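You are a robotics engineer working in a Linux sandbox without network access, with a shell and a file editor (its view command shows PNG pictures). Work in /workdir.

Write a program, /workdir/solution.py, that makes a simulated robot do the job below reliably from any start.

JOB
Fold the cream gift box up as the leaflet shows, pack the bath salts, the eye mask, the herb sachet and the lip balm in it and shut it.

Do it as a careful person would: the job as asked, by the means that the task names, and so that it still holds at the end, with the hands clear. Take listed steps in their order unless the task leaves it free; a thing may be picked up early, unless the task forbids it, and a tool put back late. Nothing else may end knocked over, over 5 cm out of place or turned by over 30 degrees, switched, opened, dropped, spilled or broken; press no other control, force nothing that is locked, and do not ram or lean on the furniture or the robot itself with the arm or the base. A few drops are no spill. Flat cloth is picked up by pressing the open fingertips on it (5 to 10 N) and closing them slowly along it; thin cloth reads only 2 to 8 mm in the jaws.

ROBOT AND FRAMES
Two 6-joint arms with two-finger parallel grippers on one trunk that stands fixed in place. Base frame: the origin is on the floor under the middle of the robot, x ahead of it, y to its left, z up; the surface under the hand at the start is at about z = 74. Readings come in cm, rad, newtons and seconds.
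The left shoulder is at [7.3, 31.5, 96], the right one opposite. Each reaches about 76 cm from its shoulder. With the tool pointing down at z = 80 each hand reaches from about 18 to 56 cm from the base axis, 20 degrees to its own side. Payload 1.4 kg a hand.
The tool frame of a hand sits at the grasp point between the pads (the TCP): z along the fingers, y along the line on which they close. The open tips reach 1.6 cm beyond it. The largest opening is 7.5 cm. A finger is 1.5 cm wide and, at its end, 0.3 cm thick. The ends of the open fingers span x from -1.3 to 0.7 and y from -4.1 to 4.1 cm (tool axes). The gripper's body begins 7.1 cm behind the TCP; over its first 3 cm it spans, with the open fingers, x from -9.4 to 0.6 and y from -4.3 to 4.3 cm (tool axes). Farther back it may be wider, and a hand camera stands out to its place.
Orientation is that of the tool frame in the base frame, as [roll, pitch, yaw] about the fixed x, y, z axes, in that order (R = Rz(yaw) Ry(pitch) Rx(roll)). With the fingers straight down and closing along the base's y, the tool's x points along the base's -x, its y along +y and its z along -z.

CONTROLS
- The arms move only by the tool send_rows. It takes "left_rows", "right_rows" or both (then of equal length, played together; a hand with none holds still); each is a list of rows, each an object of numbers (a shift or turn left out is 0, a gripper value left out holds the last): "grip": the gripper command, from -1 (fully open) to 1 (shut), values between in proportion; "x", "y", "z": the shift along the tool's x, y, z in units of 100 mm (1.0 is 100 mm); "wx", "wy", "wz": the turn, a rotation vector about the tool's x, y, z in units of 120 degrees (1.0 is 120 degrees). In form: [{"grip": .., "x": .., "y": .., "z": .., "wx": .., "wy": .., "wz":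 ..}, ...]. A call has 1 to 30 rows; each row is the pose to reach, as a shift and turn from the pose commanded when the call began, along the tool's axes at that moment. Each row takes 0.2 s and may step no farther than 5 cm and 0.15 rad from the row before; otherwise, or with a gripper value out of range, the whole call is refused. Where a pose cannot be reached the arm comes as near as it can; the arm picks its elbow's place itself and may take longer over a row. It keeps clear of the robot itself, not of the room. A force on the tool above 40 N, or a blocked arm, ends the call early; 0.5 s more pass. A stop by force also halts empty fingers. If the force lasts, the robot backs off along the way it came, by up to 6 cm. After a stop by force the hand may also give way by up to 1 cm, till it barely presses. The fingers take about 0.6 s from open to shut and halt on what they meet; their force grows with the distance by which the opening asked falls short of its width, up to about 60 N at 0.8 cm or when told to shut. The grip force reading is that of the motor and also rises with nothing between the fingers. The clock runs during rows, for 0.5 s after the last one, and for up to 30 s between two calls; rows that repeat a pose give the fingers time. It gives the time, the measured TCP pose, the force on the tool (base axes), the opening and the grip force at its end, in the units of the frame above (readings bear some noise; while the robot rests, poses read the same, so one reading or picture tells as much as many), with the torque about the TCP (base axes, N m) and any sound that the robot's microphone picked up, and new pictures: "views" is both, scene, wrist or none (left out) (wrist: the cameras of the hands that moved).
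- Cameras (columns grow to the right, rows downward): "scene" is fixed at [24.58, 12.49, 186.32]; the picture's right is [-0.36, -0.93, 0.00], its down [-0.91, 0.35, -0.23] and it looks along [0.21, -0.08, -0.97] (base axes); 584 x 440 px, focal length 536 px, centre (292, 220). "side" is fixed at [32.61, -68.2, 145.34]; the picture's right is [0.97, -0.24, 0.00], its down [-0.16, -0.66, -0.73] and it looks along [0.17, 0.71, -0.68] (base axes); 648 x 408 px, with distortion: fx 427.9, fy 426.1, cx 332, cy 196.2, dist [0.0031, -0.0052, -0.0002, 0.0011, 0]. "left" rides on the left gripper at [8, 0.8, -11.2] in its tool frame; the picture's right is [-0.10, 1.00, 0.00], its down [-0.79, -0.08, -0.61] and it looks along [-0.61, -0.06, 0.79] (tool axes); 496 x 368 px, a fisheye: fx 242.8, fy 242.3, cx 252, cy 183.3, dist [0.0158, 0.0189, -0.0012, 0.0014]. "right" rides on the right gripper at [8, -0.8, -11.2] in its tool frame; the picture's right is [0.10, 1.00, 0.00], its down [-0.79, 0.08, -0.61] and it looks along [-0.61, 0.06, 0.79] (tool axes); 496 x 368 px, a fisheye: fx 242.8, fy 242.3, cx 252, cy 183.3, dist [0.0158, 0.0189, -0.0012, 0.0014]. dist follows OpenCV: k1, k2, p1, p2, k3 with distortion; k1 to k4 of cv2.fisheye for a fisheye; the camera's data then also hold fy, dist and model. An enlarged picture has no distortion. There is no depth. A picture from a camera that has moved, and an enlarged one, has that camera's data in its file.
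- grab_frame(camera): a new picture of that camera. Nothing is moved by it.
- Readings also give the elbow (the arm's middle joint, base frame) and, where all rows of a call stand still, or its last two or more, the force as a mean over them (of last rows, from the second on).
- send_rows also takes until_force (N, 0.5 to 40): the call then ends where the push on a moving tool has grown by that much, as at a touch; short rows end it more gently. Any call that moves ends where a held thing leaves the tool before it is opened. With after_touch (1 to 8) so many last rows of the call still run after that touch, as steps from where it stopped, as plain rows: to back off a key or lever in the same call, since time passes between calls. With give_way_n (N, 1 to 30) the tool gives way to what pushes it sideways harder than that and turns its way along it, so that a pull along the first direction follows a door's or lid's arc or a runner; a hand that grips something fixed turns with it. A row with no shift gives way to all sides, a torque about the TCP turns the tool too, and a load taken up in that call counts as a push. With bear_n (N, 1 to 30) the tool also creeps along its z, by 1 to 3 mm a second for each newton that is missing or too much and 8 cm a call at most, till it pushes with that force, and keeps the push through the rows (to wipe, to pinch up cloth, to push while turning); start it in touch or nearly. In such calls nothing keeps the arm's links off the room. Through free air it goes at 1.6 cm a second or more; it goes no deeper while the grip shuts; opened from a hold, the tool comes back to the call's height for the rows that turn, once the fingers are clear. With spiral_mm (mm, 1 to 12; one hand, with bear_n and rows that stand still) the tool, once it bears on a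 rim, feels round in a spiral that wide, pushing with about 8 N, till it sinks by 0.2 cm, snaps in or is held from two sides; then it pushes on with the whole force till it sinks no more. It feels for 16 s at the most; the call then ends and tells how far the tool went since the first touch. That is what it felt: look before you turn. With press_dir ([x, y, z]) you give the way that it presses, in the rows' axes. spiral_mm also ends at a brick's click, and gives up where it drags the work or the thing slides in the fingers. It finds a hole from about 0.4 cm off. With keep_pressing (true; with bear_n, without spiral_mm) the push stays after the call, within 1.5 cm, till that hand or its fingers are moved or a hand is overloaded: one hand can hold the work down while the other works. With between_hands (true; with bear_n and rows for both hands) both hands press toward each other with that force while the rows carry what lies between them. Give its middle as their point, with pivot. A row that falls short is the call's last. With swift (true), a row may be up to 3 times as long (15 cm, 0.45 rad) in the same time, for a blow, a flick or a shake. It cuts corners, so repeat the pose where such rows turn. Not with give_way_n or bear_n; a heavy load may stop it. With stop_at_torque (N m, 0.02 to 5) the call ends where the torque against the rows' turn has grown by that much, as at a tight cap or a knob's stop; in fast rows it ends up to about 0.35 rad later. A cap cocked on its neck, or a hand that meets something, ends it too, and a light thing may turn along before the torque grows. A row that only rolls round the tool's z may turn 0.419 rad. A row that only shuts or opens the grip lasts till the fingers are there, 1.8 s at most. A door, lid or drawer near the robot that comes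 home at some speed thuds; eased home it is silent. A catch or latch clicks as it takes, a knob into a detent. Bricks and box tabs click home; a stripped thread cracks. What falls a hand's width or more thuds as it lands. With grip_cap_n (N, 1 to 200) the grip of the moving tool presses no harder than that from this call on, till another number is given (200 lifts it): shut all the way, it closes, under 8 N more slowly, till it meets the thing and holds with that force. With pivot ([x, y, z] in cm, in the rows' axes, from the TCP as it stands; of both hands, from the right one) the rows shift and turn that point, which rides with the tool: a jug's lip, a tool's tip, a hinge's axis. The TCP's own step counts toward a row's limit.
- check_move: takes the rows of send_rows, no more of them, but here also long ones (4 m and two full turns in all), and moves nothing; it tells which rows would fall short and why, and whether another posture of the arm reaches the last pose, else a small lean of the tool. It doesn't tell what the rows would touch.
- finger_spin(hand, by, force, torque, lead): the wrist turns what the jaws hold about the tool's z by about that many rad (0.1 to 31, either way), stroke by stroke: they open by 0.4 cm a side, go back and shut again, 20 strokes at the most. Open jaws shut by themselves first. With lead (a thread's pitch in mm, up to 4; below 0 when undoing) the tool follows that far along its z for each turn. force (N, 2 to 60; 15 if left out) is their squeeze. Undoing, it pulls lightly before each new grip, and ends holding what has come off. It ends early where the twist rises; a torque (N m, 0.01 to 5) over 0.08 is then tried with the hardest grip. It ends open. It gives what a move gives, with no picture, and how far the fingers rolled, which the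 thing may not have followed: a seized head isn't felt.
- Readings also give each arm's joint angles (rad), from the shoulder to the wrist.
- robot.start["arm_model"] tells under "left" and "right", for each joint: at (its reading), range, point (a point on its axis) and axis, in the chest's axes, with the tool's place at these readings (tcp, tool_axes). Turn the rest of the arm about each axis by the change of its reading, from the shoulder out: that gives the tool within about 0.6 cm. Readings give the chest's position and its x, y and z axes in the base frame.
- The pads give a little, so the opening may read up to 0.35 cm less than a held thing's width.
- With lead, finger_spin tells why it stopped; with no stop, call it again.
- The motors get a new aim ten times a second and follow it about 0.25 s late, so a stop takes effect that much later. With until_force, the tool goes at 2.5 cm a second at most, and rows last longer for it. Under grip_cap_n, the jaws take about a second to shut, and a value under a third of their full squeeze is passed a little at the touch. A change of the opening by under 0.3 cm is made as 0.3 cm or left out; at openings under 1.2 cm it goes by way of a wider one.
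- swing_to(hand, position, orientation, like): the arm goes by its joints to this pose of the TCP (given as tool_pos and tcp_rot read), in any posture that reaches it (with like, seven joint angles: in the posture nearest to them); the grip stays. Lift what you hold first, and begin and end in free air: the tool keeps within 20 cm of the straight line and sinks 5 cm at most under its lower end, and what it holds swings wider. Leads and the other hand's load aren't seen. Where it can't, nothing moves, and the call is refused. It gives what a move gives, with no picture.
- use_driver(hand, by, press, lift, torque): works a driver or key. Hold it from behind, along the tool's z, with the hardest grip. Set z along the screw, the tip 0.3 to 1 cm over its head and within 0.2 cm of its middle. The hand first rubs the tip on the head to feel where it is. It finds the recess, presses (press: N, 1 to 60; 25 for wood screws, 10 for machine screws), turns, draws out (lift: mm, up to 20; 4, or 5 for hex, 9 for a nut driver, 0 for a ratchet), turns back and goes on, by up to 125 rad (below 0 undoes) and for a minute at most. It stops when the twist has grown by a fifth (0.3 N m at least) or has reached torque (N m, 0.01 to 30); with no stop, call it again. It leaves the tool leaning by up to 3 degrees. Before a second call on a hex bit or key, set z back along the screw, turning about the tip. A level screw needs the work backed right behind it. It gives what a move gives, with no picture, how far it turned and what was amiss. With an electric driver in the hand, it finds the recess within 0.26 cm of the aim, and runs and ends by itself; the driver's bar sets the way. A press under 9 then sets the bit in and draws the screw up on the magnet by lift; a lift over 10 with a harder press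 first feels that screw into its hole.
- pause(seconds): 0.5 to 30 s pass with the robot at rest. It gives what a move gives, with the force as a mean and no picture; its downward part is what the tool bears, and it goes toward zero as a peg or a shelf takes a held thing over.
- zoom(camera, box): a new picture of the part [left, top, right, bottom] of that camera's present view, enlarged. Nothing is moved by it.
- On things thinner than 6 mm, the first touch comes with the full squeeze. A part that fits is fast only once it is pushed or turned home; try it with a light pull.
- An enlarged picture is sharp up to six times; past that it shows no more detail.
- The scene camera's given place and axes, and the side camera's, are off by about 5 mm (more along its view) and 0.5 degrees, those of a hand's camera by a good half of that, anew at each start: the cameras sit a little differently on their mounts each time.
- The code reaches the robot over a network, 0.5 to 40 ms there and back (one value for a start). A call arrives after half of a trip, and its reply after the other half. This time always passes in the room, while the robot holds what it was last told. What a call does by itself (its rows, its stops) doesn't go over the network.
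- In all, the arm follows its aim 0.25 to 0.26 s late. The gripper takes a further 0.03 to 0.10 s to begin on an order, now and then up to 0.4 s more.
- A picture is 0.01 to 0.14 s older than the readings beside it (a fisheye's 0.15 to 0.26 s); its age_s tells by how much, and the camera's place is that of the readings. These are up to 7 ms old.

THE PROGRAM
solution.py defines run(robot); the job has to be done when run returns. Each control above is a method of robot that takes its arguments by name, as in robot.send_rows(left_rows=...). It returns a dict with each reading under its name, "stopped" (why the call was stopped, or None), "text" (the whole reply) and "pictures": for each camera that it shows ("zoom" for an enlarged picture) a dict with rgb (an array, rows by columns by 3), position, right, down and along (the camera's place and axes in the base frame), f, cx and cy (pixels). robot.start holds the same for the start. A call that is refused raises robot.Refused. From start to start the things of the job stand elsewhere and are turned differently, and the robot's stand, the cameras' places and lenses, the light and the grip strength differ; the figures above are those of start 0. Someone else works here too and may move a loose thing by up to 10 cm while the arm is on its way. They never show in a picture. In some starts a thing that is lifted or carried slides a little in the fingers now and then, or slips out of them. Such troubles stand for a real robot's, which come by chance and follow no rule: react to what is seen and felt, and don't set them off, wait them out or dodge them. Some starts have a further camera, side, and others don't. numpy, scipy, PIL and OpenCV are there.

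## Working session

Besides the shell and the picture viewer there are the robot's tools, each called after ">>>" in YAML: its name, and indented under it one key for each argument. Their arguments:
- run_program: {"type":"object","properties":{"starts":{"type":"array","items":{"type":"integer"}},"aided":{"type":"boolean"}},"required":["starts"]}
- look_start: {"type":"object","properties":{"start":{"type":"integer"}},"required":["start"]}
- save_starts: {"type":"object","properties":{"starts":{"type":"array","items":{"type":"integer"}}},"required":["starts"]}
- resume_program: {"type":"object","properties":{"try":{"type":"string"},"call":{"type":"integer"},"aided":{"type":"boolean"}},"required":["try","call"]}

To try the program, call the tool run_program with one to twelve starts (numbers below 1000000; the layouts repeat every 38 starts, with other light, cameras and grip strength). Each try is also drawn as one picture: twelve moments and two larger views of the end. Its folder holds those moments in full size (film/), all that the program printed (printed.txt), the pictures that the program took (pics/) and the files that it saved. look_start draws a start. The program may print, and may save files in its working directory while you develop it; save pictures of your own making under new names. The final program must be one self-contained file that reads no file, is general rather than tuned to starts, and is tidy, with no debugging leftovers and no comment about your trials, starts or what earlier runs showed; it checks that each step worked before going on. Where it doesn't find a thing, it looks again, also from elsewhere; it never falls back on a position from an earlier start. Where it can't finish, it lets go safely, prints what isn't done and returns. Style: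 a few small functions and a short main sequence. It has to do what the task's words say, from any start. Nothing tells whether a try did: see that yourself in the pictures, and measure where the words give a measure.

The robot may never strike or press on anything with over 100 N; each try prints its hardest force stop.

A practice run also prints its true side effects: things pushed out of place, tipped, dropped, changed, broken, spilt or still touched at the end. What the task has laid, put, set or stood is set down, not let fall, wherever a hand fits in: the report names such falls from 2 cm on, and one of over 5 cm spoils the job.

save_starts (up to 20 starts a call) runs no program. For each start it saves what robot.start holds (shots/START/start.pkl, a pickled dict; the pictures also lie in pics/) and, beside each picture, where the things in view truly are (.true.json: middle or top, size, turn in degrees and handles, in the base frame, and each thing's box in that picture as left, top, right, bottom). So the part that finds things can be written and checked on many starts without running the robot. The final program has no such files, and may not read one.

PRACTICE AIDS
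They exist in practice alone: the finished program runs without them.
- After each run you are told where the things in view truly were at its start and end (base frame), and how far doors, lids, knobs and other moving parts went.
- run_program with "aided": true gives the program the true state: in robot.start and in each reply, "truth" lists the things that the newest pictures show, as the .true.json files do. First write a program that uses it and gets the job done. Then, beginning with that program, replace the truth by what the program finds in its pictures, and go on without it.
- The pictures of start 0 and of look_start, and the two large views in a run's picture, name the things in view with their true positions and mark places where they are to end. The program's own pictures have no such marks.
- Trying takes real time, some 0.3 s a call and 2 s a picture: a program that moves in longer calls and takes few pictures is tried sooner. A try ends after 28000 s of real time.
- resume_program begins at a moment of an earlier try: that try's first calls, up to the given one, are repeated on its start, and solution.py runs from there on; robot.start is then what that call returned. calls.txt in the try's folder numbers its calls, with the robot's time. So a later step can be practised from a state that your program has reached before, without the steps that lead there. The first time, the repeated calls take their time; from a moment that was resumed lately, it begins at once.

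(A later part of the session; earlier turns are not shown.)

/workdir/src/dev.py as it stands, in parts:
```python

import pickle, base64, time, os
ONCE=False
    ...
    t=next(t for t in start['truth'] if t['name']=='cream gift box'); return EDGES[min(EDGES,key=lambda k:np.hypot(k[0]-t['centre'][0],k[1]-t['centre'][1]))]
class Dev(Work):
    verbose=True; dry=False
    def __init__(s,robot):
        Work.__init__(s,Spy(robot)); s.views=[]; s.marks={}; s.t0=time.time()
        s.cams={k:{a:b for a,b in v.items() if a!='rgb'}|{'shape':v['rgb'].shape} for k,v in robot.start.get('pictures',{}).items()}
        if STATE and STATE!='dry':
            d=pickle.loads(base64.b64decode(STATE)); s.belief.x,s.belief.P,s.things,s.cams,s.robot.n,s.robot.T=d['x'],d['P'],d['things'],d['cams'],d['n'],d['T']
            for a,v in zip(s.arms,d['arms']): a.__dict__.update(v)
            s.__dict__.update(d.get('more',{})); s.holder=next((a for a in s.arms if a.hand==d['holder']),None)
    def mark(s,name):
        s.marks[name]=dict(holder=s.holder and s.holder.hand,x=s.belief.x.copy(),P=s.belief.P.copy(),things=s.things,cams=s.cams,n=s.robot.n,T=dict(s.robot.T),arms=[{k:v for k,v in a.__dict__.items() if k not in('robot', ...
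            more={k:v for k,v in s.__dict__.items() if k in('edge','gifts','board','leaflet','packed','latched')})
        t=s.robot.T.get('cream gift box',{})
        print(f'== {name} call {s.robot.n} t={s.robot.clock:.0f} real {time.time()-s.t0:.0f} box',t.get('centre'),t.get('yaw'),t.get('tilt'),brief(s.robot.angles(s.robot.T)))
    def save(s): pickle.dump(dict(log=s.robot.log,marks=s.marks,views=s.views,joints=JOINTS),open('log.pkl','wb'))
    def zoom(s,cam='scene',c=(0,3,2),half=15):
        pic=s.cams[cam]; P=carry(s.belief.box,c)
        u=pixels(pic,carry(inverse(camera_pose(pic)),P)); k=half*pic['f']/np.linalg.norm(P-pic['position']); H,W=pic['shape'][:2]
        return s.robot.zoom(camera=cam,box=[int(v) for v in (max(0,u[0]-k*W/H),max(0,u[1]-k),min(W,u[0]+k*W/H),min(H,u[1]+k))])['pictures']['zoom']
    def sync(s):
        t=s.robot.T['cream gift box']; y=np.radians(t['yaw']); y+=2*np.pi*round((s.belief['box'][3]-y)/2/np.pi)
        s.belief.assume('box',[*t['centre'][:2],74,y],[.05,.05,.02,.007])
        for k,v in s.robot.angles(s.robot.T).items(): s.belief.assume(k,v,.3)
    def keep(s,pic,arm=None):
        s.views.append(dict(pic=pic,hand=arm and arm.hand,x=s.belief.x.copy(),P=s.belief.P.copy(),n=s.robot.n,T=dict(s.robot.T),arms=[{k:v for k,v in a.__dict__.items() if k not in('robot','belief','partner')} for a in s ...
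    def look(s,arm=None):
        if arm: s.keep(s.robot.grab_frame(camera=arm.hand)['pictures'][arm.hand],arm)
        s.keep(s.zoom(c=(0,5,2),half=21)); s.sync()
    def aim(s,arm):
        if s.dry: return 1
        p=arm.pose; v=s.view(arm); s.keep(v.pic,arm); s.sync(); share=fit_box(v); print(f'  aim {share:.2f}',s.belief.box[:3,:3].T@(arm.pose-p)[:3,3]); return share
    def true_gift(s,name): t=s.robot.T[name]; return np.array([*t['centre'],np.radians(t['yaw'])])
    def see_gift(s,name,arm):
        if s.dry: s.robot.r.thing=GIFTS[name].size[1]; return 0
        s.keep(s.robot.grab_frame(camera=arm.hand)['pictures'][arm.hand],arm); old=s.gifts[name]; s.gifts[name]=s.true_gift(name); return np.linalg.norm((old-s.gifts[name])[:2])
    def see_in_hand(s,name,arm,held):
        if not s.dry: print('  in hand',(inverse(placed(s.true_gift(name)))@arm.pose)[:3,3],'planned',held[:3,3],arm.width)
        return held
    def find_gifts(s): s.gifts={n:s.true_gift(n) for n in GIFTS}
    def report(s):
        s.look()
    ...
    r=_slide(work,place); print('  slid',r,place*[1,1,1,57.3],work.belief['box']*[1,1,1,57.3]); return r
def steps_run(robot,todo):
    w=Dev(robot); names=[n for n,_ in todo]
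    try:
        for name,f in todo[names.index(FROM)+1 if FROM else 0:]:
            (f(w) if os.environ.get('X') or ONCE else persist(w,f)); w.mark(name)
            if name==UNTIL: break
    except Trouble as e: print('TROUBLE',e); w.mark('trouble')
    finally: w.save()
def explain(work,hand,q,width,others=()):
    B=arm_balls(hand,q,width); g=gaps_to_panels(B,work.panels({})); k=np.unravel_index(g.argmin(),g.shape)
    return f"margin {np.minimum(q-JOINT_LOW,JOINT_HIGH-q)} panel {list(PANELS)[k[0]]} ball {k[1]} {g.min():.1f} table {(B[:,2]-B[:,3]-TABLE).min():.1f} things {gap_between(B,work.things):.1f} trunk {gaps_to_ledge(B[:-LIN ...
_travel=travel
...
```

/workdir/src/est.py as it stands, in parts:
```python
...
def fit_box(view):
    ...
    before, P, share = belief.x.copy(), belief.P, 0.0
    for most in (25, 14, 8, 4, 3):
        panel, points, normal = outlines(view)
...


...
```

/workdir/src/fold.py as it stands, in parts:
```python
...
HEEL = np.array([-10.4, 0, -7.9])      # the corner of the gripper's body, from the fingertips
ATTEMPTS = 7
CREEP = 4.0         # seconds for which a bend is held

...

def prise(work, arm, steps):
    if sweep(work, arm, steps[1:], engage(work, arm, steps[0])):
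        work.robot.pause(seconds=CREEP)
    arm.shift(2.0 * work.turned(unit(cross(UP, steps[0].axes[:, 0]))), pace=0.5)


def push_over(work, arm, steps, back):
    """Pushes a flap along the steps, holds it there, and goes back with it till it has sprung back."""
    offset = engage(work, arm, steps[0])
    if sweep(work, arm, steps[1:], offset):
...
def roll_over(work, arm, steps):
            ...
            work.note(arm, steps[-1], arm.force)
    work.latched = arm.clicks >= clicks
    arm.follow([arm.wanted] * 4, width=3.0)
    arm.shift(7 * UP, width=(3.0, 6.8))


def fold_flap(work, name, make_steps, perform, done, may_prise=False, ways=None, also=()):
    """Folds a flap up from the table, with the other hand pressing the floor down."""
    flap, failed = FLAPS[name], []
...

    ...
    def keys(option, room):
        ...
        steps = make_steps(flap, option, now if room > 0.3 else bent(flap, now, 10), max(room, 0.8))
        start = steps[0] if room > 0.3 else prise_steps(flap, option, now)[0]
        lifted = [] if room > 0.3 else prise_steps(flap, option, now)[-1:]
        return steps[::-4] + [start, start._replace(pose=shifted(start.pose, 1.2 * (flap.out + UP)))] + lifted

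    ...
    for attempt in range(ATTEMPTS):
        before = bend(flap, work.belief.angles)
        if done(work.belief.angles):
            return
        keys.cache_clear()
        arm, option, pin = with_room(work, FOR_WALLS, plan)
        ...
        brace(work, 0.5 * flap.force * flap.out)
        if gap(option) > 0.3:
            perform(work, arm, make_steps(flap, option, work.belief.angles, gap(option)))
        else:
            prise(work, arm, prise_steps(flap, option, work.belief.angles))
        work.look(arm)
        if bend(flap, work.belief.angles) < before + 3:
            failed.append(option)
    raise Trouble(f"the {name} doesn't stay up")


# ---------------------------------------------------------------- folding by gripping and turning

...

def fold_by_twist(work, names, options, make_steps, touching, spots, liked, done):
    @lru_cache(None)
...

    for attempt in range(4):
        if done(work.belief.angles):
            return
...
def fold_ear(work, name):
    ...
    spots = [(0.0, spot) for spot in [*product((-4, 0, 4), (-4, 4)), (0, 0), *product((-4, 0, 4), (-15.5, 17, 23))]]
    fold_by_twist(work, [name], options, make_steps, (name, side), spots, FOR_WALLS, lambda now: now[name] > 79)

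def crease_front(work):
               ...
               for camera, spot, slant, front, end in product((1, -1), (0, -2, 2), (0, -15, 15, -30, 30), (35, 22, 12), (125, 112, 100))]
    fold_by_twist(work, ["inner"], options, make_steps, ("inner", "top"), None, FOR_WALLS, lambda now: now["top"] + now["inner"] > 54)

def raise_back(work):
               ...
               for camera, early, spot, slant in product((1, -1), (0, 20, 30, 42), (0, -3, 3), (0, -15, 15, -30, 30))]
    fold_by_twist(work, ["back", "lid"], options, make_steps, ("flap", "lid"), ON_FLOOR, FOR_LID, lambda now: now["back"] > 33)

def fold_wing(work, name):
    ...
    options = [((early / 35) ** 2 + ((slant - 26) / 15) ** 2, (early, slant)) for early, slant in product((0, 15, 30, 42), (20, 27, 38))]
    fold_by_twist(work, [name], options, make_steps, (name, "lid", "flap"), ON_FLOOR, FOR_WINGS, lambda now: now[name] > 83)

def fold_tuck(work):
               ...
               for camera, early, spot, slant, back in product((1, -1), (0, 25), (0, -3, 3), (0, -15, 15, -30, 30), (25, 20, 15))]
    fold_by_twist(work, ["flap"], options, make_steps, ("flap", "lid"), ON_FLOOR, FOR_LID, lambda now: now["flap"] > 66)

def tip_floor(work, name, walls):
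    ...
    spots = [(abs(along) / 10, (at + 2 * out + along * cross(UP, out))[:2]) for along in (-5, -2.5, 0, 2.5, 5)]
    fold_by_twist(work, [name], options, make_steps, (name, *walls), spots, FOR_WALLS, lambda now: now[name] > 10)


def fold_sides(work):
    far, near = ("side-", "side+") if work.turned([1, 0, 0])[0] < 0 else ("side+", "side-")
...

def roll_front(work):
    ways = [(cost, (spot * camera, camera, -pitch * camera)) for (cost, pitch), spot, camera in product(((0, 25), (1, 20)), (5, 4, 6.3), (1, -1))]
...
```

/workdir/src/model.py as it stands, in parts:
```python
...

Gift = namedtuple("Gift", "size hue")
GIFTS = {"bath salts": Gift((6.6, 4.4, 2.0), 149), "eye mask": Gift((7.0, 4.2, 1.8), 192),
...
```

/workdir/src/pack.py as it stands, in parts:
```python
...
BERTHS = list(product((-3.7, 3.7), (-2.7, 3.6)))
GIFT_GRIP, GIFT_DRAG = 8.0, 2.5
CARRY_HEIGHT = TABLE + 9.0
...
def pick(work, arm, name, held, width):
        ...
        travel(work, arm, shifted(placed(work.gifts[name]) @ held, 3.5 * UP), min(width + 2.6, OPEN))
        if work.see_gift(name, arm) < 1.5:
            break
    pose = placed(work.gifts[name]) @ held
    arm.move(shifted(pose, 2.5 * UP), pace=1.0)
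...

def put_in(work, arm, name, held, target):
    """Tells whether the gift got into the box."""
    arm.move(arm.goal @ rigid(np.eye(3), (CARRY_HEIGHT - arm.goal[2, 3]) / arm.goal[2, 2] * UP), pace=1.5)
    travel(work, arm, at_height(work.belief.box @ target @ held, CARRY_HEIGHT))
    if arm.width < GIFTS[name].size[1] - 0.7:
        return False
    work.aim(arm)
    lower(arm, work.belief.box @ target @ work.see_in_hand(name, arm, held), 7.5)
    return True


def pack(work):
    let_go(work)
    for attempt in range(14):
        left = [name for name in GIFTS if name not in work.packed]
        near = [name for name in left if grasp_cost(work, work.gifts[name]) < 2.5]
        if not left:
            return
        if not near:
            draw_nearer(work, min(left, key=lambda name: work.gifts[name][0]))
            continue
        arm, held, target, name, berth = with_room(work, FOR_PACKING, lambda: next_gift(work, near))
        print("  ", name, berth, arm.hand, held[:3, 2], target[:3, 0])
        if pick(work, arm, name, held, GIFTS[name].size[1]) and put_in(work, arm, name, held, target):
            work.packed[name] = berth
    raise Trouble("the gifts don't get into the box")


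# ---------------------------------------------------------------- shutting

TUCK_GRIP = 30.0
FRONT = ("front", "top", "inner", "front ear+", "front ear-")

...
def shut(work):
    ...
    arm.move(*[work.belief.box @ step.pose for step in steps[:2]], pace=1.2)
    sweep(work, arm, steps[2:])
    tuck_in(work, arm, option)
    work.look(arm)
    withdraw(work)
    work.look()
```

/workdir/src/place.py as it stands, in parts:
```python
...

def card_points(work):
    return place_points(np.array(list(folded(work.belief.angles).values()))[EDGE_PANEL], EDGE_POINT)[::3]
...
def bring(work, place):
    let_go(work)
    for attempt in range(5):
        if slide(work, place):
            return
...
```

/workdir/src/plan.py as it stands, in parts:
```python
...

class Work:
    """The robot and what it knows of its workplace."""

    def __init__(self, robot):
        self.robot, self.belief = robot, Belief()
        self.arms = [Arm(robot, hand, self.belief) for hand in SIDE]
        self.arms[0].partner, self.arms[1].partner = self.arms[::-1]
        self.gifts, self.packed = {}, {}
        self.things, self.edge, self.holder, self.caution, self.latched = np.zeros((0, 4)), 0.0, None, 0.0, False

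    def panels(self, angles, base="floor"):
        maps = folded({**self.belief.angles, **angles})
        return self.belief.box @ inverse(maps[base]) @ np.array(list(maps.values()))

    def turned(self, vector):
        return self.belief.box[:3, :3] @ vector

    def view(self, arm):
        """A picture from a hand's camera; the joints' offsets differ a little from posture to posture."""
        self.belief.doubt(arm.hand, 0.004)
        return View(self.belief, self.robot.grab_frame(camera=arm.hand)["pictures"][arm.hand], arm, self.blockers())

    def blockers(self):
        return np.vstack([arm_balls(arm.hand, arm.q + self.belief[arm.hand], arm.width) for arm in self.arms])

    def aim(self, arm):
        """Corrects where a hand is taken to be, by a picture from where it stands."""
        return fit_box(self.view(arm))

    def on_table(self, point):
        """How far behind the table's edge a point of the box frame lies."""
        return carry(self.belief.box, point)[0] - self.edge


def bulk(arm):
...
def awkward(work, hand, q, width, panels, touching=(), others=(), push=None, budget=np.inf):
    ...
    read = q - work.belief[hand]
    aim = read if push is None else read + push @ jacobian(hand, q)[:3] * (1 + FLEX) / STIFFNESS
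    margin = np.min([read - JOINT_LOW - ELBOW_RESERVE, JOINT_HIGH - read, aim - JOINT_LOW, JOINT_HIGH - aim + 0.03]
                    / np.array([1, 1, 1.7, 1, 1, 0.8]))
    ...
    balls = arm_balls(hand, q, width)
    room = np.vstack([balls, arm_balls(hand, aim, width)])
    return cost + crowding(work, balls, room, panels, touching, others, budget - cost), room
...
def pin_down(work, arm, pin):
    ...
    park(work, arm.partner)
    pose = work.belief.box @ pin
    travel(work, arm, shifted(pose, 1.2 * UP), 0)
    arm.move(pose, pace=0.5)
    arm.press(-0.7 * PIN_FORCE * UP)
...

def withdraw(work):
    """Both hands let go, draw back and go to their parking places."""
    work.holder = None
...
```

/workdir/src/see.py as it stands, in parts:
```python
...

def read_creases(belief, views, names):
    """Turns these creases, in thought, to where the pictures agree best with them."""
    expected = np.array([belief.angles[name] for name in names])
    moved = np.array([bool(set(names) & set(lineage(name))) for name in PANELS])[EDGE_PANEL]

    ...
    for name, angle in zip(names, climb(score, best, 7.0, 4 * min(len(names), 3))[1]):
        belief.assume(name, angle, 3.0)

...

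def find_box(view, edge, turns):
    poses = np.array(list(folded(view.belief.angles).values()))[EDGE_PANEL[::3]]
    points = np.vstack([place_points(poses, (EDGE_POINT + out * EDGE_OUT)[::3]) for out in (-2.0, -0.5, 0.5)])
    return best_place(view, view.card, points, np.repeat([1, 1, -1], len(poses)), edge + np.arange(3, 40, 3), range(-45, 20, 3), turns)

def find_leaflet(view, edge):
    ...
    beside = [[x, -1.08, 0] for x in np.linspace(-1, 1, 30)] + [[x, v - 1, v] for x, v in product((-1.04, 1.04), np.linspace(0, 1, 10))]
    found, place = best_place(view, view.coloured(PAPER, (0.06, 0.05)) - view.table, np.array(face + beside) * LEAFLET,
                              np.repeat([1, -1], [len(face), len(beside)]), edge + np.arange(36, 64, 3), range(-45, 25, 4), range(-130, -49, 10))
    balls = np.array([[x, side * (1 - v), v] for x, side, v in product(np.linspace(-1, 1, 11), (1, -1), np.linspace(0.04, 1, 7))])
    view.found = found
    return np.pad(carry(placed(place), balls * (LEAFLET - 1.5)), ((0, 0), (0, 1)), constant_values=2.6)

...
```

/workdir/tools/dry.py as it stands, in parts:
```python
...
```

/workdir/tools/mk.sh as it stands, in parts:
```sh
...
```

```bash
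cd /workdir && cat > /tmp/ed.py <<'E'
import sys; sys.path.insert(0,'/workdir/tools')
from sub import *
# ---- see.py
sub('see.py','''def find_box(view, edge, turns):''','''def find_box(view, xs, ys, turns):''')
sub('see.py','''edge + np.arange(3, 40, 3), range(-45, 20, 3), turns)''','''xs, ys, turns)[1]''')
sub('see.py','''    view.found = found
''','')
sub('see.py','''edge + np.arange(36, 64, 3), range(-45, 25, 4)''','''edge + np.arange(39, 78, 3), range(-45, 25, 4)''')
sub('see.py','''    found, place = best_place(view, view.coloured(PAPER, (0.06, 0.05)) - view.table, np.array(face + beside) * LEAFLET,
                              np''','''    _, place = best_place(view, view.coloured(PAPER, (0.06, 0.05)) - view.table, np.array(face + beside) * LEAFLET,
                          np''')
redef('see.py','find_gift','''
def find_gift(view, name, ground):
    """Where a picture shows a gift, if it does. ground(x, y) is the height of what it would lie on."""
    image, size = gift_image(view, name), np.array(GIFTS[name].size)
    points = plane(np.arange(12, 84, 0.5), np.arange(-55, 60, 0.5), TABLE + 2)
    x, y, _ = points.reshape(-1, 3)[cv2.blur(np.maximum(view.at(image, points), 0), (9, 9)).argmax()]
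    z = ground(x, y) + size[2] / 2
    area, (x, y, yaw) = max((climb(lambda p: gift_fit(view, image, placed([*p[:2], z, p[2]]), size), (x, y, yaw), (0.7, 0.7, 0.4))
                             for yaw in (0, 1, 2)), key=lambda pair: pair[0])
    view.area = area / size[0] / size[1]
    return np.array([x, y, z, yaw]) if area > 0.3 * size[0] * size[1] else None
''')
redef('see.py','find_in_hand','''
def find_in_hand(view, name, held):
    """The hand's pose in the frame of the gift that it holds, which may have slid or tilted between the pads."""
    image, pose = gift_image(view, name), view.arm.pose

    def slid(x, z, pitch):
        return held @ rigid(turn([0, 1, 0], 10 * pitch), [x, 0, z])

    def score(by):
        return gift_fit(view, image, pose @ inverse(slid(*by)), GIFTS[name].size) - 1.5 * np.log1p(np.square(by) / 0.25).sum()

    return slid(*climb(score, np.zeros(3), 0.6)[1])
''')
# ---- plan.py
redef('plan.py','Work','''
class Work:
    """The robot and what it knows of its workplace."""

    def __init__(self, robot):
        self.robot, self.belief = robot, Belief()
        self.arms = [Arm(robot, hand, self.belief) for hand in SIDE]
        self.arms[0].partner, self.arms[1].partner = self.arms[::-1]
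        self.scene, self.tints = None, {}
        self.edge, self.board, self.things = 0.0, None, np.zeros((0, 4))
        self.gifts, self.packed, self.expected = {}, {}, {}
        self.holder, self.caution, self.latched = None, 0.0, False

    def panels(self, angles, base="floor"):
        maps = folded({**self.belief.angles, **angles})
        return self.belief.box @ inverse(maps[base]) @ np.array(list(maps.values()))

    def card(self):
        """Points along the panels' edges, in the box frame."""
        return place_points(np.array(list(folded(self.belief.angles).values()))[EDGE_PANEL], EDGE_POINT)[::3]

    def turned(self, vector):
        return self.belief.box[:3, :3] @ vector

    def on_table(self, point):
        """How far behind the table's edge a point of the box frame lies."""
        return carry(self.belief.box, point)[0] - self.edge

    def ground(self, x, y):
        """The height of the board, the box's floor or the table."""
        if self.board is None or np.all(np.abs(carry(inverse(self.board), [x, y, TABLE])) < BOARD / 2):
            return TABLE + BOARD[2]
        return TABLE + CARD * np.all(np.abs(carry(inverse(self.belief.box), [x, y, TABLE])) < 8)
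''')
sub('plan.py','''            withdraw(work)
            work.look()''','''            withdraw(work)
            look(work)''')
sub('plan.py','''    pose = work.belief.box @ pin
    travel(work, arm, shifted(pose, 1.2 * UP), 0)
    arm.move(pose, pace=0.5)''','''    travel(work, arm, work.belief.box @ shifted(pin, 1.5 * UP), 0)
    aim(work, arm)
    arm.move(work.belief.box @ pin, pace=0.5)''')
sub('plan.py','''    aim = read if push is None else read + push @ jacobian(hand, q)[:3] * (1 + FLEX) / STIFFNESS
    margin = np.min([read - JOINT_LOW - ELBOW_RESERVE, JOINT_HIGH - read, aim - JOINT_LOW, JOINT_HIGH - aim + 0.03]''','''    sent = read if push is None else read + push @ jacobian(hand, q)[:3] * (1 + FLEX) / STIFFNESS
    margin = np.min([read - JOINT_LOW - ELBOW_RESERVE, JOINT_HIGH - read, sent - JOINT_LOW, JOINT_HIGH - sent + 0.03]''')
sub('plan.py','arm_balls(hand, aim, width)])','arm_balls(hand, sent, width)])')
sub('model.py','''Gift = namedtuple''','''BOARD = np.array([13.0, 30.0, 1.2])         # the gifts lie in a row along it
Gift = namedtuple''')
open('/workdir/src/watch.py','w').write('''

# ---------------------------------------------------------------- keeping track by the cameras

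def seen(work, pic, arm=None):
    blockers = np.vstack([arm_balls(each.hand, each.q + work.belief[each.hand], each.width) for each in work.arms])
    return View(work.belief, pic, arm, blockers, work.tints.get(arm and arm.hand, 0.0))


def hand_view(work, arm):
    """A picture from a hand's camera; the joints' offsets differ a little from posture to posture."""
    work.belief.doubt(arm.hand, 0.004)
    return seen(work, work.robot.grab_frame(camera=arm.hand)["pictures"][arm.hand], arm)


def box_view(work):
    """The scene camera's picture, enlarged round the box."""
    pic, points = work.scene, carry(work.belief.box, work.card())
    middle, size = (points.min(0) + points.max(0)) / 2, 2 * np.array([pic["cx"], pic["cy"]])
    part = size * min(1.0, (np.ptp(points, axis=0).max() / 2 + 26) * pic["f"] / np.linalg.norm(middle - pic["position"]) / size[1])
    corner = np.clip(pixels(pic, carry(inverse(camera_pose(pic)), middle)) - part / 2, 0, size - part)
    return seen(work, work.robot.zoom(camera="scene", box=[int(v) for v in (*corner, *(corner + part))])["pictures"]["zoom"])


def locate(work, views):
    """Fits the box to pictures, and searches the first one if it isn't where it was. Returns how far it has moved."""
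    belief = work.belief
    belief.doubt("box", [0.2, 0.2, 0, 0.015])
    (x, y, _, yaw), was, before = belief["box"], belief.box, (belief.x.copy(), belief.P.copy())
    share = np.mean([fit_box(view) for view in views])
    if share < 0.55:
        unmoved, (belief.x, belief.P), near = (belief.x, belief.P), before, np.arange(-12, 13, 2)
        belief.assume("box", find_box(views[0], x + near, y + near, np.degrees(yaw) + np.arange(-30, 31, 10)), [1.0, 1.0, 0.05, 0.06])
        if np.mean([fit_box(view) for view in views]) < share + 0.1:
            belief.x, belief.P = unmoved
    return np.dot(apart(was, belief.box), (1, 12))


def aim(work, arm):
    """Corrects where a hand is taken to be beside the box, by a picture from where it stands."""
    if locate(work, [box_view(work), hand_view(work, arm)]) > 2.5:
        raise Trouble("the box has been moved")


def look(work, arm=None):
    """Finds where the box is, and how far the creases that were worked on have come."""
    views, expected, work.expected = [box_view(work)] + ([hand_view(work, arm)] if arm else []), work.expected, {}
    work.belief.doubt("creases", 1.0)
    for name, angle in expected.items():
        work.belief.assume(name, angle, 60.0)
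    locate(work, views)
    if expected:
        read_creases(work.belief, views, expected)
        locate(work, views)


def calibrate(work, arm):
    """Three pictures of the flat blank tell the joints' offsets and the hand camera's place."""
    side = SIDE[arm.hand]
    for spot, towards, tilt, camera, width in (((0, 0, 14), 140, 15, 160, OPEN), ((4, 2, 7), 120, 35, 120, 0), ((-5, 2, 7), 70, 20, 70, 0)):
        places = np.linspace(work.belief["box"][:3] + np.multiply(spot, [1, side, 1]), [32, side * 10, TABLE + 12], 9)
        pose, _ = cheapest([(k / 3, rigid(lean(side * towards, tilt, side * camera), place)) for k, place in enumerate(places)],
                           lambda pose, _: awkward(work, arm.hand, joints_for(arm.hand, pose), OPEN, work.panels({}))[0])
        travel(work, arm, pose, width)
        work.robot.pause(seconds=0.5)
        view = hand_view(work, arm)
        fit_fingertips(view)
        locate(work, [box_view(work), view])
    park(work, arm)


def table_views(work):
    """Pictures of the table: the scene camera's, then the hands' from one place after another."""
    withdraw(work)
    yield seen(work, work.robot.grab_frame(camera="scene")["pictures"]["scene"])
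    for arm, (x, y, camera) in product(work.arms, ((33, 22, 180), (40, 30, 135), (30, 0, 150))):
        with suppress(Trouble):
            travel(work, arm, rigid(lean(180, 10, SIDE[arm.hand] * camera), [x, SIDE[arm.hand] * y, TABLE + 20]), OPEN)
        yield hand_view(work, arm)


def seek_gifts(work, names):
    for view in table_views(work):
        found = {name: find_gift(view, name, work.ground) for name in names}
        work.gifts.update({name: place for name, place in found.items() if place is not None})
        names = [name for name in names if found[name] is None]
        if not names:
            return
    raise Trouble(f"the {names[0]} isn't to be found")


def see_gift(work, view, name):
    """Brings a gift's place up to date, and tells how far off it was."""
    was, place = work.gifts[name], find_gift(view, name, work.ground)
    if place is None:
        seek_gifts(work, [name])
        return np.inf
    work.gifts[name] = np.array([*place[:3], was[3] + (place[3] - was[3] + np.pi / 2) % np.pi - np.pi / 2])
    return np.linalg.norm((work.gifts[name] - was) * [1, 1, 1, 3])


def survey(work):
    """Finds the table's edge and colour, the leaflet and the blank in the pictures from the start."""
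    pictures = work.robot.start["pictures"]
    work.scene = pictures["scene"]
    work.edge = table_edge(seen(work, work.scene))
    for arm in (None, *work.arms):
        work.tints[arm and arm.hand] = table_tint(seen(work, pictures[arm.hand if arm else "scene"], arm), work.edge)
    view = seen(work, work.scene)
    work.things = find_leaflet(view, work.edge)
    work.belief.assume("box", find_box(view, work.edge + np.arange(3, 40, 3), range(-45, 20, 3), range(0, 360, 15)), SPREAD["box"])
    fit_box(view)


def get_ready(work):
    for arm in work.arms:
        park(work, arm)
    for arm in work.arms:
        calibrate(work, arm)
    seek_gifts(work, list(GIFTS))
    row = np.array(list(work.gifts.values()))[:, :2]
    along = np.linalg.svd(row - row.mean(0))[2][0]
    work.board = placed([*row.mean(0), TABLE, np.arctan2(-along[0], along[1])])
    balls = carry(work.board, plane(np.linspace(-4.5, 4.5, 4), np.linspace(-13, 13, 11), BOARD[2]).reshape(-1, 3))
    work.things = np.vstack([work.things, np.pad(balls, ((0, 0), (0, 1)), constant_values=2.0)])
''')
sub('see.py','''def read_creases(belief, views, names):
    """Turns these creases, in thought, to where the pictures agree best with them."""
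    expected = np.array([belief.angles[name] for name in names])
''','''def read_creases(belief, views, likely):
    """Turns these creases, in thought, from their likely angles to where the pictures agree best with them."""
    names, expected = list(likely), np.array(list(likely.values()), float)
''')
sub('see.py','belief.assume(name, angle, 3.0)','belief.assume(name, angle, 1.5)')
sub('est.py','for most in (25, 14, 8, 4, 3):','for most in (45, 25, 14, 8, 4, 3):')
# ---- place.py
redef('place.py','card_points','')
sub('place.py','card_points(work)','work.card()')
for f in('fold.py','place.py','pack.py'):
    sub(f,'work.aim(arm','aim(work, arm',0); sub(f,'work.look(arm','look(work, arm',0)
# ---- fold.py
redef('fold.py','prise','''
def prise(work, arm, steps):
    """Tells whether the flap came up; the gap that it then leaves is too small to be seen."""
    lifted = sweep(work, arm, steps[1:], engage(work, arm, steps[0]))
    if lifted:
        work.robot.pause(seconds=CREEP)
    arm.shift(2.0 * work.turned(unit(cross(UP, steps[0].axes[:, 0]))), pace=0.5)
    return lifted
''')
sub('fold.py','''def fold_flap(work, name, make_steps, perform, done, may_prise=False, ways=None, also=()):
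    """Folds a flap up from the table, with the other hand pressing the floor down."""''','''def fold_flap(work, name, make_steps, perform, outcome, least, start=None, may_prise=False, ways=None, also=()):
    """Folds a flap up from the table, with the other hand pressing the floor down, till it stays bent by the least angle.
    start() opens a gap under it."""''')
sub('fold.py','''        before = bend(flap, work.belief.angles)
        if done(work.belief.angles):
            return
        keys.cache_clear()''','''        if bend(flap, work.belief.angles) > least - attempt:
            return
        if start:
            start()
        keys.cache_clear()''')
sub('fold.py','''        if gap(option) > 0.3:
            perform(work, arm, make_steps(flap, option, work.belief.angles, gap(option)))
        else:
            prise(work, arm, prise_steps(flap, option, work.belief.angles))
        look(work, arm)
        if bend(flap, work.belief.angles) < before + 3:
            failed.append(option)
''','''        if gap(option) > 0.3:
            work.expected = outcome
            perform(work, arm, make_steps(flap, option, work.belief.angles, gap(option)))
            look(work, arm)
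        elif prise(work, arm, prise_steps(flap, option, work.belief.angles)):
            work.belief.assume(name, 7.0, 0.2)
            continue
        failed.append(option)
        if work.belief.angles[name] < 22:
            work.belief.assume(name, 0.0, 0.2)
''')
sub('fold.py','''        start = steps[0] if room > 0.3 else prise_steps(flap, option, now)[0]''','''        first = steps[0] if room > 0.3 else prise_steps(flap, option, now)[0]''')
sub('fold.py','''[start, start._replace(pose=shifted(start.pose,''','''[first, first._replace(pose=shifted(first.pose,''')
sub('fold.py','''    aim(work, arm)
    poses, reached =''','''    aim(work, arm)
    work.expected = {**steps[-1].angles, **{name: 0.9 * rest_after(max(step.angles[name] for step in steps)) for name in names}}
    poses, reached =''')
sub('fold.py','touching, spots, liked, done):','touching, spots, liked, least):')
sub('fold.py','''    for attempt in range(4):
        if done(work.belief.angles):''','''    for attempt in range(5):
        if work.belief.angles[names[0]] > least - 2 * attempt:''')
sub('fold.py','lambda now: now[name] > 79','79'); sub('fold.py','lambda now: now["top"] + now["inner"] > 54','50')
sub('fold.py','lambda now: now["back"] > 33','32'); sub('fold.py','lambda now: now[name] > 83','83'); sub('fold.py','lambda now: now["flap"] > 66','66'); sub('fold.py','lambda now: now[name] > 10','9')
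redef('fold.py','roll_front','')
redef('fold.py','fold_sides','''
# ---------------------------------------------------------------- the leaflet's steps

def fold_sides(work):
    far, near = SIDES if work.turned([1, 0, 0])[0] > 0 else SIDES[::-1]
    fold_flap(work, far, side_steps, raise_side, {far: 81}, 74, may_prise=True)
    fold_flap(work, near, side_steps, raise_side, {near: 81}, 74, partial(tip_floor, work, near, [far]) if work.edge < OVERHANG_FROM else None)


def fold_ears(work):
    for name in ("back ear+", "back ear-", "front ear-", "front ear+"):
        fold_ear(work, name)


def fold_front(work):
    fold_flap(work, "front", front_steps, raise_front, {"front": 45}, 38, partial(tip_floor, work, "front", SIDES))


def roll_front(work):
    ways = [(cost, (spot * camera, camera, -pitch * camera)) for (cost, pitch), spot, camera in product(((0, 25), (1, 20)), (5, 4, 6.3), (1, -1))]
    crease_front(work)
    fold_flap(work, "front", roll_steps, roll_over, {"front": 60, "top": 30, "inner": 70}, 262, ways=ways, also=("front ear+", "front ear-"))


def fold_back(work):
    tip_floor(work, "back", SIDES)
    raise_back(work)


def fold_lid(work):
    fold_wing(work, "wing+")
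    fold_wing(work, "wing-")
    fold_tuck(work)
''')
sub('fold.py','''    work.latched = arm.clicks >= clicks
''','''    if arm.clicks >= clicks:
        work.expected = {}
        for name, angle in LATCHED.items():
            work.belief.assume(name, angle, 0.2)
''')
sub('fold.py','''ATTEMPTS = 7
''','''ATTEMPTS = 9
SIDES = ("side+", "side-")
LATCHED = {"front": 90, "top": 77, "inner": 102, "front ear+": 90, "front ear-": 90, "side+": 88.5, "side-": 88.5}
''')
sub('plan.py','self.holder, self.caution, self.latched = None, 0.0, False','self.holder, self.caution = None, 0.0')
# ---- pack.py
sub('pack.py','GIFT_GRIP, GIFT_DRAG = 8.0, 2.5','GIFT_GRIP = 8.0')
sub('pack.py','''        if work.see_gift(name, arm) < 1.5:
            break
''','''        if see_gift(work, hand_view(work, arm), name) < 1.5:
            break
    else:
        return False
''')
redef('pack.py','put_in','''
def put_in(work, arm, name, held, target):
    """Carries a gift into the box, following the box if it has been moved."""
    arm.move(arm.goal @ rigid(np.eye(3), (CARRY_HEIGHT - arm.goal[2, 3]) / arm.goal[2, 2] * UP), pace=1.5)
    for _ in range(3):
        travel(work, arm, at_height(work.belief.box @ target @ held, CARRY_HEIGHT))
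        view = hand_view(work, arm)
        if arm.width < GIFTS[name].size[1] - 0.7:
            return
        if locate(work, [box_view(work), view]) < 2:
            return lower(arm, work.belief.box @ target @ find_in_hand(view, name, held), 7.5)
    raise Trouble("the box doesn't stay in its place")


def pack_gift(work, arm, held, target, name):
    """If the gift can't be taken to the box, it is put back."""
    if pick(work, arm, name, held, GIFTS[name].size[1]):
        try:
            put_in(work, arm, name, held, target)
        except Trouble:
            travel(work, arm, shifted(placed(work.gifts[name]) @ held, 5 * UP))
            lower(arm, placed(work.gifts[name]) @ held, 5.0)
        view = hand_view(work, arm)
        locate(work, [box_view(work), view])
        see_gift(work, view, name)


def room_beside(work, name):
    """The least gap between a gift and the box's walls; negative if it isn't within them."""
    corners = carry(inverse(work.belief.box) @ placed(work.gifts[name]), CORNERS * GIFTS[name].size)[:, :2]
    return min((corners - INSIDE[0]).min(), (INSIDE[1] - corners).min())
''')
sub('pack.py','''        print("  ", name, berth, arm.hand, held[:3, 2], target[:3, 0])
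        if pick(work, arm, name, held, GIFTS[name].size[1]) and put_in(work, arm, name, held, target):
''','''        pack_gift(work, arm, held, target, name)
        if room_beside(work, name) > -0.5:
''')
sub('pack.py','''GIFT_GRIP = 8.0''','''INSIDE = np.array([[-8.5, -7.05], [8.5, 7.4]])
GIFT_GRIP = 8.0''')
sub('pack.py','''    sweep(work, arm, steps[2:])
    tuck_in(work, arm, option)
    look(work, arm)
    withdraw(work)
    work.look()''','''    work.expected = {"back": 87, "lid": 94, "flap": 85}
    sweep(work, arm, steps[2:])
    tuck_in(work, arm, option)
    withdraw(work)
    look(work)
    if work.belief.angles["back"] + work.belief.angles["lid"] < 168:
        raise Trouble("the lid doesn't stay shut")''')
E
python3 /tmp/ed.py && sed -i "s/body plan fold/body plan watch fold/" tools/mk.py tools/dry.py tools/views.py && cat > /tmp/ed2.py <<'E'
import sys; sys.path.insert(0,'/workdir/tools')
from sub import *
redef('dev.py','Dev','''
class Dev(Work):
    verbose=True
    def __init__(s,robot):
        Work.__init__(s,Spy(robot)); s.views=[]; s.marks={}; s.t0=time.time()
        if STATE and STATE!='dry':
            d=pickle.loads(base64.b64decode(STATE)); s.belief.x,s.belief.P,s.robot.n,s.robot.T=d['x'],d['P'],d['n'],d['T']
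            for a,v in zip(s.arms,d['arms']): a.__dict__.update(v)
            s.__dict__.update(d['more']); s.holder=next((a for a in s.arms if a.hand==d['holder']),None)
    def state(s):
        more={k:copy.copy(v) for k,v in s.__dict__.items() if k in('edge','gifts','board','packed','things','tints','expected')}; more['scene']={k:v for k,v in s.scene.items() if k!='rgb'}
        return dict(holder=s.holder and s.holder.hand,x=s.belief.x.copy(),P=s.belief.P.copy(),n=s.robot.n,T=dict(s.robot.T),arms=[{k:v for k,v in a.__dict__.items() if k not in('robot','belief','partner')} for a in s.arms],more=more)
    def errors(s,names=()):
        t=s.robot.T.get('cream gift box')
        if not t: return brief(s.belief.angles)
        A=s.robot.angles(s.robot.T); B=s.belief.angles; e=s.belief['box'][:2]-t['centre'][:2]
        return f"off {e[0]:.1f} {e[1]:.1f} {(np.degrees(s.belief['box'][3])-t['yaw']+180)%360-180:.1f} "+' '.join(f"{brief({k:1})[:-2]}={B[k]:.0f}({A[k]:.0f})" for k in A if k in names or abs(A[k]-B[k])>4)
    def mark(s,name):
        s.marks[name]=s.state(); s.save()
        print(f'== {name} {s.robot.n} t={s.robot.clock:.0f}'); print('  ==',f'real {time.time()-s.t0:.0f} cpu {time.process_time():.0f}',s.belief['box'][[0,1,3]]*[1,1,57.3],s.errors(),'|',brief(s.robot.angles(s.robot.T)))
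    def save(s): pickle.dump(dict(log=s.robot.log,marks=s.marks,views=s.views,joints=JOINTS),open('log.pkl','wb'))
    def local(s,a): return carry(inverse(s.belief.box),a.pose[:3,3])
    def note(s,arm,step,force):
        if s.verbose:
            A=s.robot.angles(); print('    ',s.robot.n,' '.join(f"{v:.0f}>{A.get(k,np.nan):.0f}" for k,v in step.angles.items()),*([f"| s {A.get('side+',np.nan):.0f} {A.get('side-',np.nan):.0f} e {A.get('front ear+',np.nan):.0f} {A.get('front ear-',np.nan):.0f} w {arm.width}"] if 'inner' in step.angles else []),s.local(arm),'lack',s.belief.box[:3,:3].T@arm.lack,'F',force.round(1))
    def true_gift(s,name): t=s.robot.T.get(name,dict(centre=[0,0,0],yaw=0)); return np.array([*t['centre'],np.radians(t['yaw'])])
def after(name,report):
    f=globals()[name]
    def g(*a,**k): r=f(*a,**k); report(r,*a); return r
    globals()[name]=g
W=None; SHARES=[]
after('seen',lambda v,w,pic,arm=None:w.views.append(dict(w.state(),hand=arm and arm.hand,pic={k:v for k,v in pic.items() if k!='rgb'},jpg=None if STATE=='dry' else cv2.imencode('.jpg',pic['rgb'],[cv2.IMWRITE_JPEG_QUALITY,93,cv2.IMWRITE_JPEG_SAMPLING_FACTOR,cv2.IMWRITE_JPEG_SAMPLING_FACTOR_444])[1])))
after('fit_box',lambda r,v:SHARES.append(round(float(r),2)))
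_locate=locate
def locate(w,views):
    arm=views[-1].arm; was=arm and w.local(arm); SHARES.clear(); r=_locate(w,views); print('  locate',w.robot.n,SHARES,f'moved {r:.1f}',*([arm.hand,w.local(arm)-was] if arm else []),w.errors()); return r
_look=look
def look(w,arm=None): e=w.expected; _look(w,arm); print('  look',w.robot.n,'expected',brief(e),'|',w.errors(e))
after('find_gift',lambda r,v,name,g:W and print('  gift',W.robot.n,name,v.name,f'{v.area:.2f}',r if r is None else (r-W.true_gift(name)+[0,0,0,np.pi/2])%[1e9,1e9,1e9,np.pi]*[0,0,0,57.3]+[*(r-W.true_gift(name))[:3],-90]))
after('find_in_hand',lambda r,v,name,held:W and print('  in hand',name,'seen',r[:3,3],r[:3,2],'planned',held[:3,3],held[:3,2],'true',(inverse(placed(W.true_gift(name)))@v.arm.pose)[:3,3],W.robot.T.get(name,{}).get('tilt')))
def true_box(w): t=w.robot.T.get('cream gift box',dict(centre=[0,0],yaw=0)); return placed([*t['centre'][:2],74,np.radians(t['yaw'])])
after('room_beside',lambda r,w,name:print('  room',name,f'{r:.1f}',carry(inverse(w.belief.box),w.gifts[name][:3]),'true',carry(inverse(true_box(w)),w.true_gift(name)[:3]),w.robot.T.get(name,{}).get('tilt')))
''')
redef('dev.py','steps_run','''
def steps_run(robot,todo):
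    global W
    W=w=Dev(robot); names=[n for n,_ in todo]
    try:
        for name,f in todo[names.index(FROM)+1 if FROM else 0:]:
            (f(w) if ONCE else persist(w,f)); w.mark(name)
            if name==UNTIL: break
    except Trouble as e: print('TROUBLE',e); w.mark('trouble')
    finally: w.save()
''')
sub('dev.py','import pickle, base64','import copy, pickle, base64')
E
python3 /tmp/ed2.py; cat > src/m1.py <<'E'
TODO=[('survey',survey),('ready',get_ready),('sides',fold_sides),('ears',fold_ears),('up',fold_front),('front',roll_front),('back',fold_back),('lid',fold_lid),('pack',pack),('shut',shut)]
def run(robot): steps_run(robot,TODO)
E
cat > tools/v2.py <<'E'
exec(open('/workdir/tools/dry.py').read())
from multiprocessing import Pool
def one(s):
    w=Dev(Fake(s)); t=time.time(); survey(w); out=f'{s} '
    for arm in (None,*w.arms):
        v=seen(w,w.robot.start['pictures'][arm.hand if arm else 'scene'],arm); out+=' '+v.name[0]+':'
        for n in GIFTS:
            r=find_gift(v,n,w.ground); T=w.true_gift(n)
            if r is None: out+=f' -{v.area:.1f}' if v.shows(T[None,:3])[0] else ' .'
            else:
                e=np.linalg.norm((r-T)[:2]); a=abs((r-T)[3]*57.3+90)%180-90 if 0 else abs(((r-T)[3]*57.3+90)%180-90)
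                out+=f' {v.area:.1f}'+(f'(!{e:.0f},{a:.0f})' if e>(6 if arm else 2.5) or a>12 else '')
    return out
if __name__=='__main__':
    for r in Pool(2).map(one,range(38)): print(r)
E
export OMP_NUM_THREADS=1 OPENBLAS_NUM_THREADS=1; time python3 tools/v2.py
```

```text
0  s: 1.1 1.1 --0.2 1.3 l: 1.1 0.9 0.7 1.0 r: 1.2(!10,4) 1.1(!9,3) . 1.1(!8,9)
1  s: . . 1.0 1.3 l: --0.1 1.0 0.8 1.2 r: 1.2 1.0 . .
2  s: 1.2 1.1 0.9 1.2 l: 0.7 0.7 0.7(!7,15) 1.1(!6,12) r: 0.7(!6,1) 0.5(!6,81) . .
3  s: 1.0 1.1 1.1 1.4 l: 1.2 1.0 . 1.2 r: 1.2 1.2 0.9 1.5(!2,12)
4  s: 1.1 1.1 1.1 1.5 l: 1.0 1.0 . -0.2 r: 0.6(!2,86) . . .
5  s: 1.1 1.1 1.0 1.3 l: . -0.3 1.0 1.4 r: . 1.0 1.0 1.3
6  s: 0.8 0.3 1.1 1.4 l: 1.0 1.1 1.0 1.3 r: 0.6 1.2 1.1 1.4
7  s: 1.0 1.0 1.0 1.4 l: 0.9 0.4 . . r: 1.1 0.6 . .
8  s: 1.1 1.1 0.9 1.3 l: 0.6 0.7 0.7 1.0 r: . 0.4 0.9 1.1
9  s: 1.2 1.2 1.0 1.4 l: 0.4 0.9 0.6 1.1 r: 1.1 0.9 . .
10  s: 0.6 1.0 1.1 1.3 l: 1.0 1.0 0.7 1.3 r: . . 1.0 1.1
11  s: 0.8 1.0 0.4(!0,14) 1.4 l: 1.1 0.5 -0.1 0.8 r: 1.2 1.2 1.0 1.4
12  s: 1.2 1.1 1.0 1.4 l: 0.5 0.7 0.9 1.3 r: 1.3 1.2 . 1.4(!7,4)
13  s: 1.2 1.2 1.0 1.3 l: 0.6 0.9 0.8 1.1 r: . . 0.5(!6,8) .
14  s: 0.6 0.6 1.0 1.3 l: 0.5 1.0 1.0 1.4 r: . 0.9 0.9 1.2
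15  s: 0.9 1.0 -0.1 1.3 l: 0.9 0.9 0.6 1.2 r: 1.1 1.0 . 1.2
16  s: --0.1 --0.3 1.0 1.4 l: 1.0(!6,2) 0.7(!6,71) 0.9 1.3 r: . . 0.8 1.1
17  s: . 1.0 0.9 1.2 l: 0.5 0.8 0.9 1.3 r: 1.1 1.0 . 0.4(!2,85)
18  s: 1.2 1.1 0.9 1.3 l: . . 0.8 -0.3 r: 1.0 0.5 . .
19  s: . 0.6(!1,86) 0.8 1.3 l: 0.7 0.9 0.7 1.0 r: 1.3(!7,0) 1.2(!6,0) . 1.4
20  s: 1.1 1.1 0.9 1.2 l: . . . . r: 1.0 . . .
21  s: 1.1 1.1 1.0 1.3 l: 1.1 1.1 1.0 1.5 r: . 0.6 0.7 1.1
22  s: 0.9 1.1 . 1.3 l: 0.9 1.0 0.6 1.3 r: . 0.9 0.9 1.2
23  s: 1.0 1.1 1.0 1.4 l: 0.7 0.3(!5,12) . . r: 0.6 . 0.6 .
24  s: 1.1 1.1 0.6 1.3 l: 0.8(!6,13) 0.7 -0.0 0.4(!7,13) r: 0.9 . . .
25  s: 1.1 . 1.1 0.6 l: 1.0 --0.3 0.8 1.2 r: 1.0 1.0 1.1 1.3
26  s: 1.1 1.1 1.1 1.4 l: 0.8 0.8 0.7 1.3 r: . . 0.6 0.9
27  s: . 1.1 0.3(!2,86) 1.4 l: 1.2 1.0 0.5 1.3 r: 1.0 1.0 1.0 1.3
28  s: 1.0 1.1 . . l: --0.1 -0.3 . 1.2 r: 1.0 1.1 1.0(!7,4) 1.5
29  s: 1.2 1.2 1.0 1.3 l: -0.1 0.6 0.8 1.3 r: 1.2 1.1 . 1.4
30  s: 1.1 1.1 . 1.4 l: 0.9 0.9 1.0 1.2 r: 1.0 1.1 1.3(!6,3) 1.4
31  s: 1.1 1.1 1.1 1.3 l: 0.9 . . . r: 1.2 . . .
32  s: . . 0.3 0.9 l: 1.1 1.0 0.9 1.2 r: 0.7 0.7 . -0.2
33  s: 1.1 1.1 1.0 1.3 l: 0.3(!2,66) 0.8 0.9 1.3 r: . . 0.8 1.2
34  s: -0.0 0.6 0.6 1.2 l: . 0.8 0.8 1.1 r: 1.0 1.0 1.0 1.3
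35  s: 1.2 1.1 . 1.3 l: 1.1 -0.3 0.8 1.3 r: 1.1 1.0 . 1.1
36  s: 0.6 1.1 1.1 1.4 l: 1.0 1.1 0.7 1.3 r: . . 0.7 1.0
37  s: . 0.8 1.0 1.3 l: 1.2 0.7 0.6 1.3 r: 1.2 1.2 1.0 1.4
real	2m44.351s
user	5m6.526s
sys	0m3.270s
```

```bash
cd /workdir && sed -i 's/area > 0.3 \* size/area > 0.5 * size/' src/see.py && cat > tools/t6.py <<'E'
"""t6.py START... : dry run of the whole job with an ideal robot and ideal outcomes"""
exec(open('/workdir/tools/dry.py').read())
exec(open('/workdir/src/m1.py').read())
from multiprocessing import Pool
import io,contextlib
OUT={('back','lid','flap'):None}
def look(w,arm=None):
    e,w.expected=w.expected,{}
    if e.get('flap',0)>60 and e['back']<80: e=dict(flap=76,back=11,lid=28)
    elif 'lid' in e and len(e)==3 and e['back']<80: e=dict(back=36,lid=25,flap=8)
    for k,v in e.items(): w.belief.assume(k,v,1)
locate=lambda w,v:0; hand_view=box_view=fit_fingertips=lambda *a:None; find_in_hand=lambda v,n,h:h
def seek_gifts(w,names):
    T={t['name']:t for c in('scene','left','right') for t in json.load(open(f'/workdir/shots/{w.s}/pics/000_{c}.true.json'))['things']}; w.robot.T.update(T)
    for n in names: w.gifts[n]=w.true_gift(n)
def see_gift(w,v,name): return 0
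_pick=pick
def pick(w,arm,name,held,width): w.robot.r.thing=width; return _pick(w,arm,name,held,width)
_put=put_in
def put_in(w,arm,name,held,target): _put(w,arm,name,held,target); w.gifts[name]=np.array([*carry(w.belief.box,target[:3,3]),w.belief['box'][3]]); w.robot.r.thing=3
_roll=roll_over
def roll_over(w,arm,steps): _roll(w,arm,steps); w.expected=LATCHED
def one(s):
  with contextlib.redirect_stdout(io.StringIO()) as o:
    w=Dev(Fake(int(s))); w.s=s; w.verbose=False; t=time.time()
    for n,f in TODO:
        try: print(n); f(w)
        except Trouble as e: print('TROUBLE',n,e,w.belief['box'][[0,1,3]]*[1,1,57.3]); pickle.dump(w.state(),open(f'/tmp/dry{s}.pkl','wb')); break
        if n=='survey': print('START',s,(w.belief['box'][[0,1,3]]*[1,1,57.3]).round(),'edge',round(w.edge))
        if n==os.environ.get('UNTIL'): break
    print('END',w.robot.n,round(w.robot.clock),round(time.time()-t))
  L=o.getvalue().split('\n'); open(f'/tmp/dry{s}.txt','w').write('\n'.join(L))
  return ' '.join(l if l[:3] in('STA','TRO','END') else '/'+next(x for x in L[k::-1] if x[:1]!=' ') for k,l in enumerate(L) if l[:3] in('STA','TRO','END') or 'slid' in l)
if __name__=='__main__':
    for r in Pool(2).imap(one,sys.argv[1:] or range(38)): print(r,flush=True)
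E
export OMP_NUM_THREADS=1 OPENBLAS_NUM_THREADS=1; time python3 tools/t6.py 37 5
```

```text
START 37 [ 36.  -7. 176.] edge 20 /sides /sides /sides /ears /up /back /lid /lid END 501 1010 174
START 5 [ 43. -17. 142.] edge 24 /ears /up /back /lid /lid END 468 949 99
real	2m55.395s
user	4m32.011s
sys	0m0.392s
```

```bash
cd /workdir && python3 tools/mk.py m1.py ears && (export OMP_NUM_THREADS=1 OPENBLAS_NUM_THREADS=1; nohup nice python3 tools/t6.py > /tmp/t6.out 2>&1 &)
```

```text
(no output)
```

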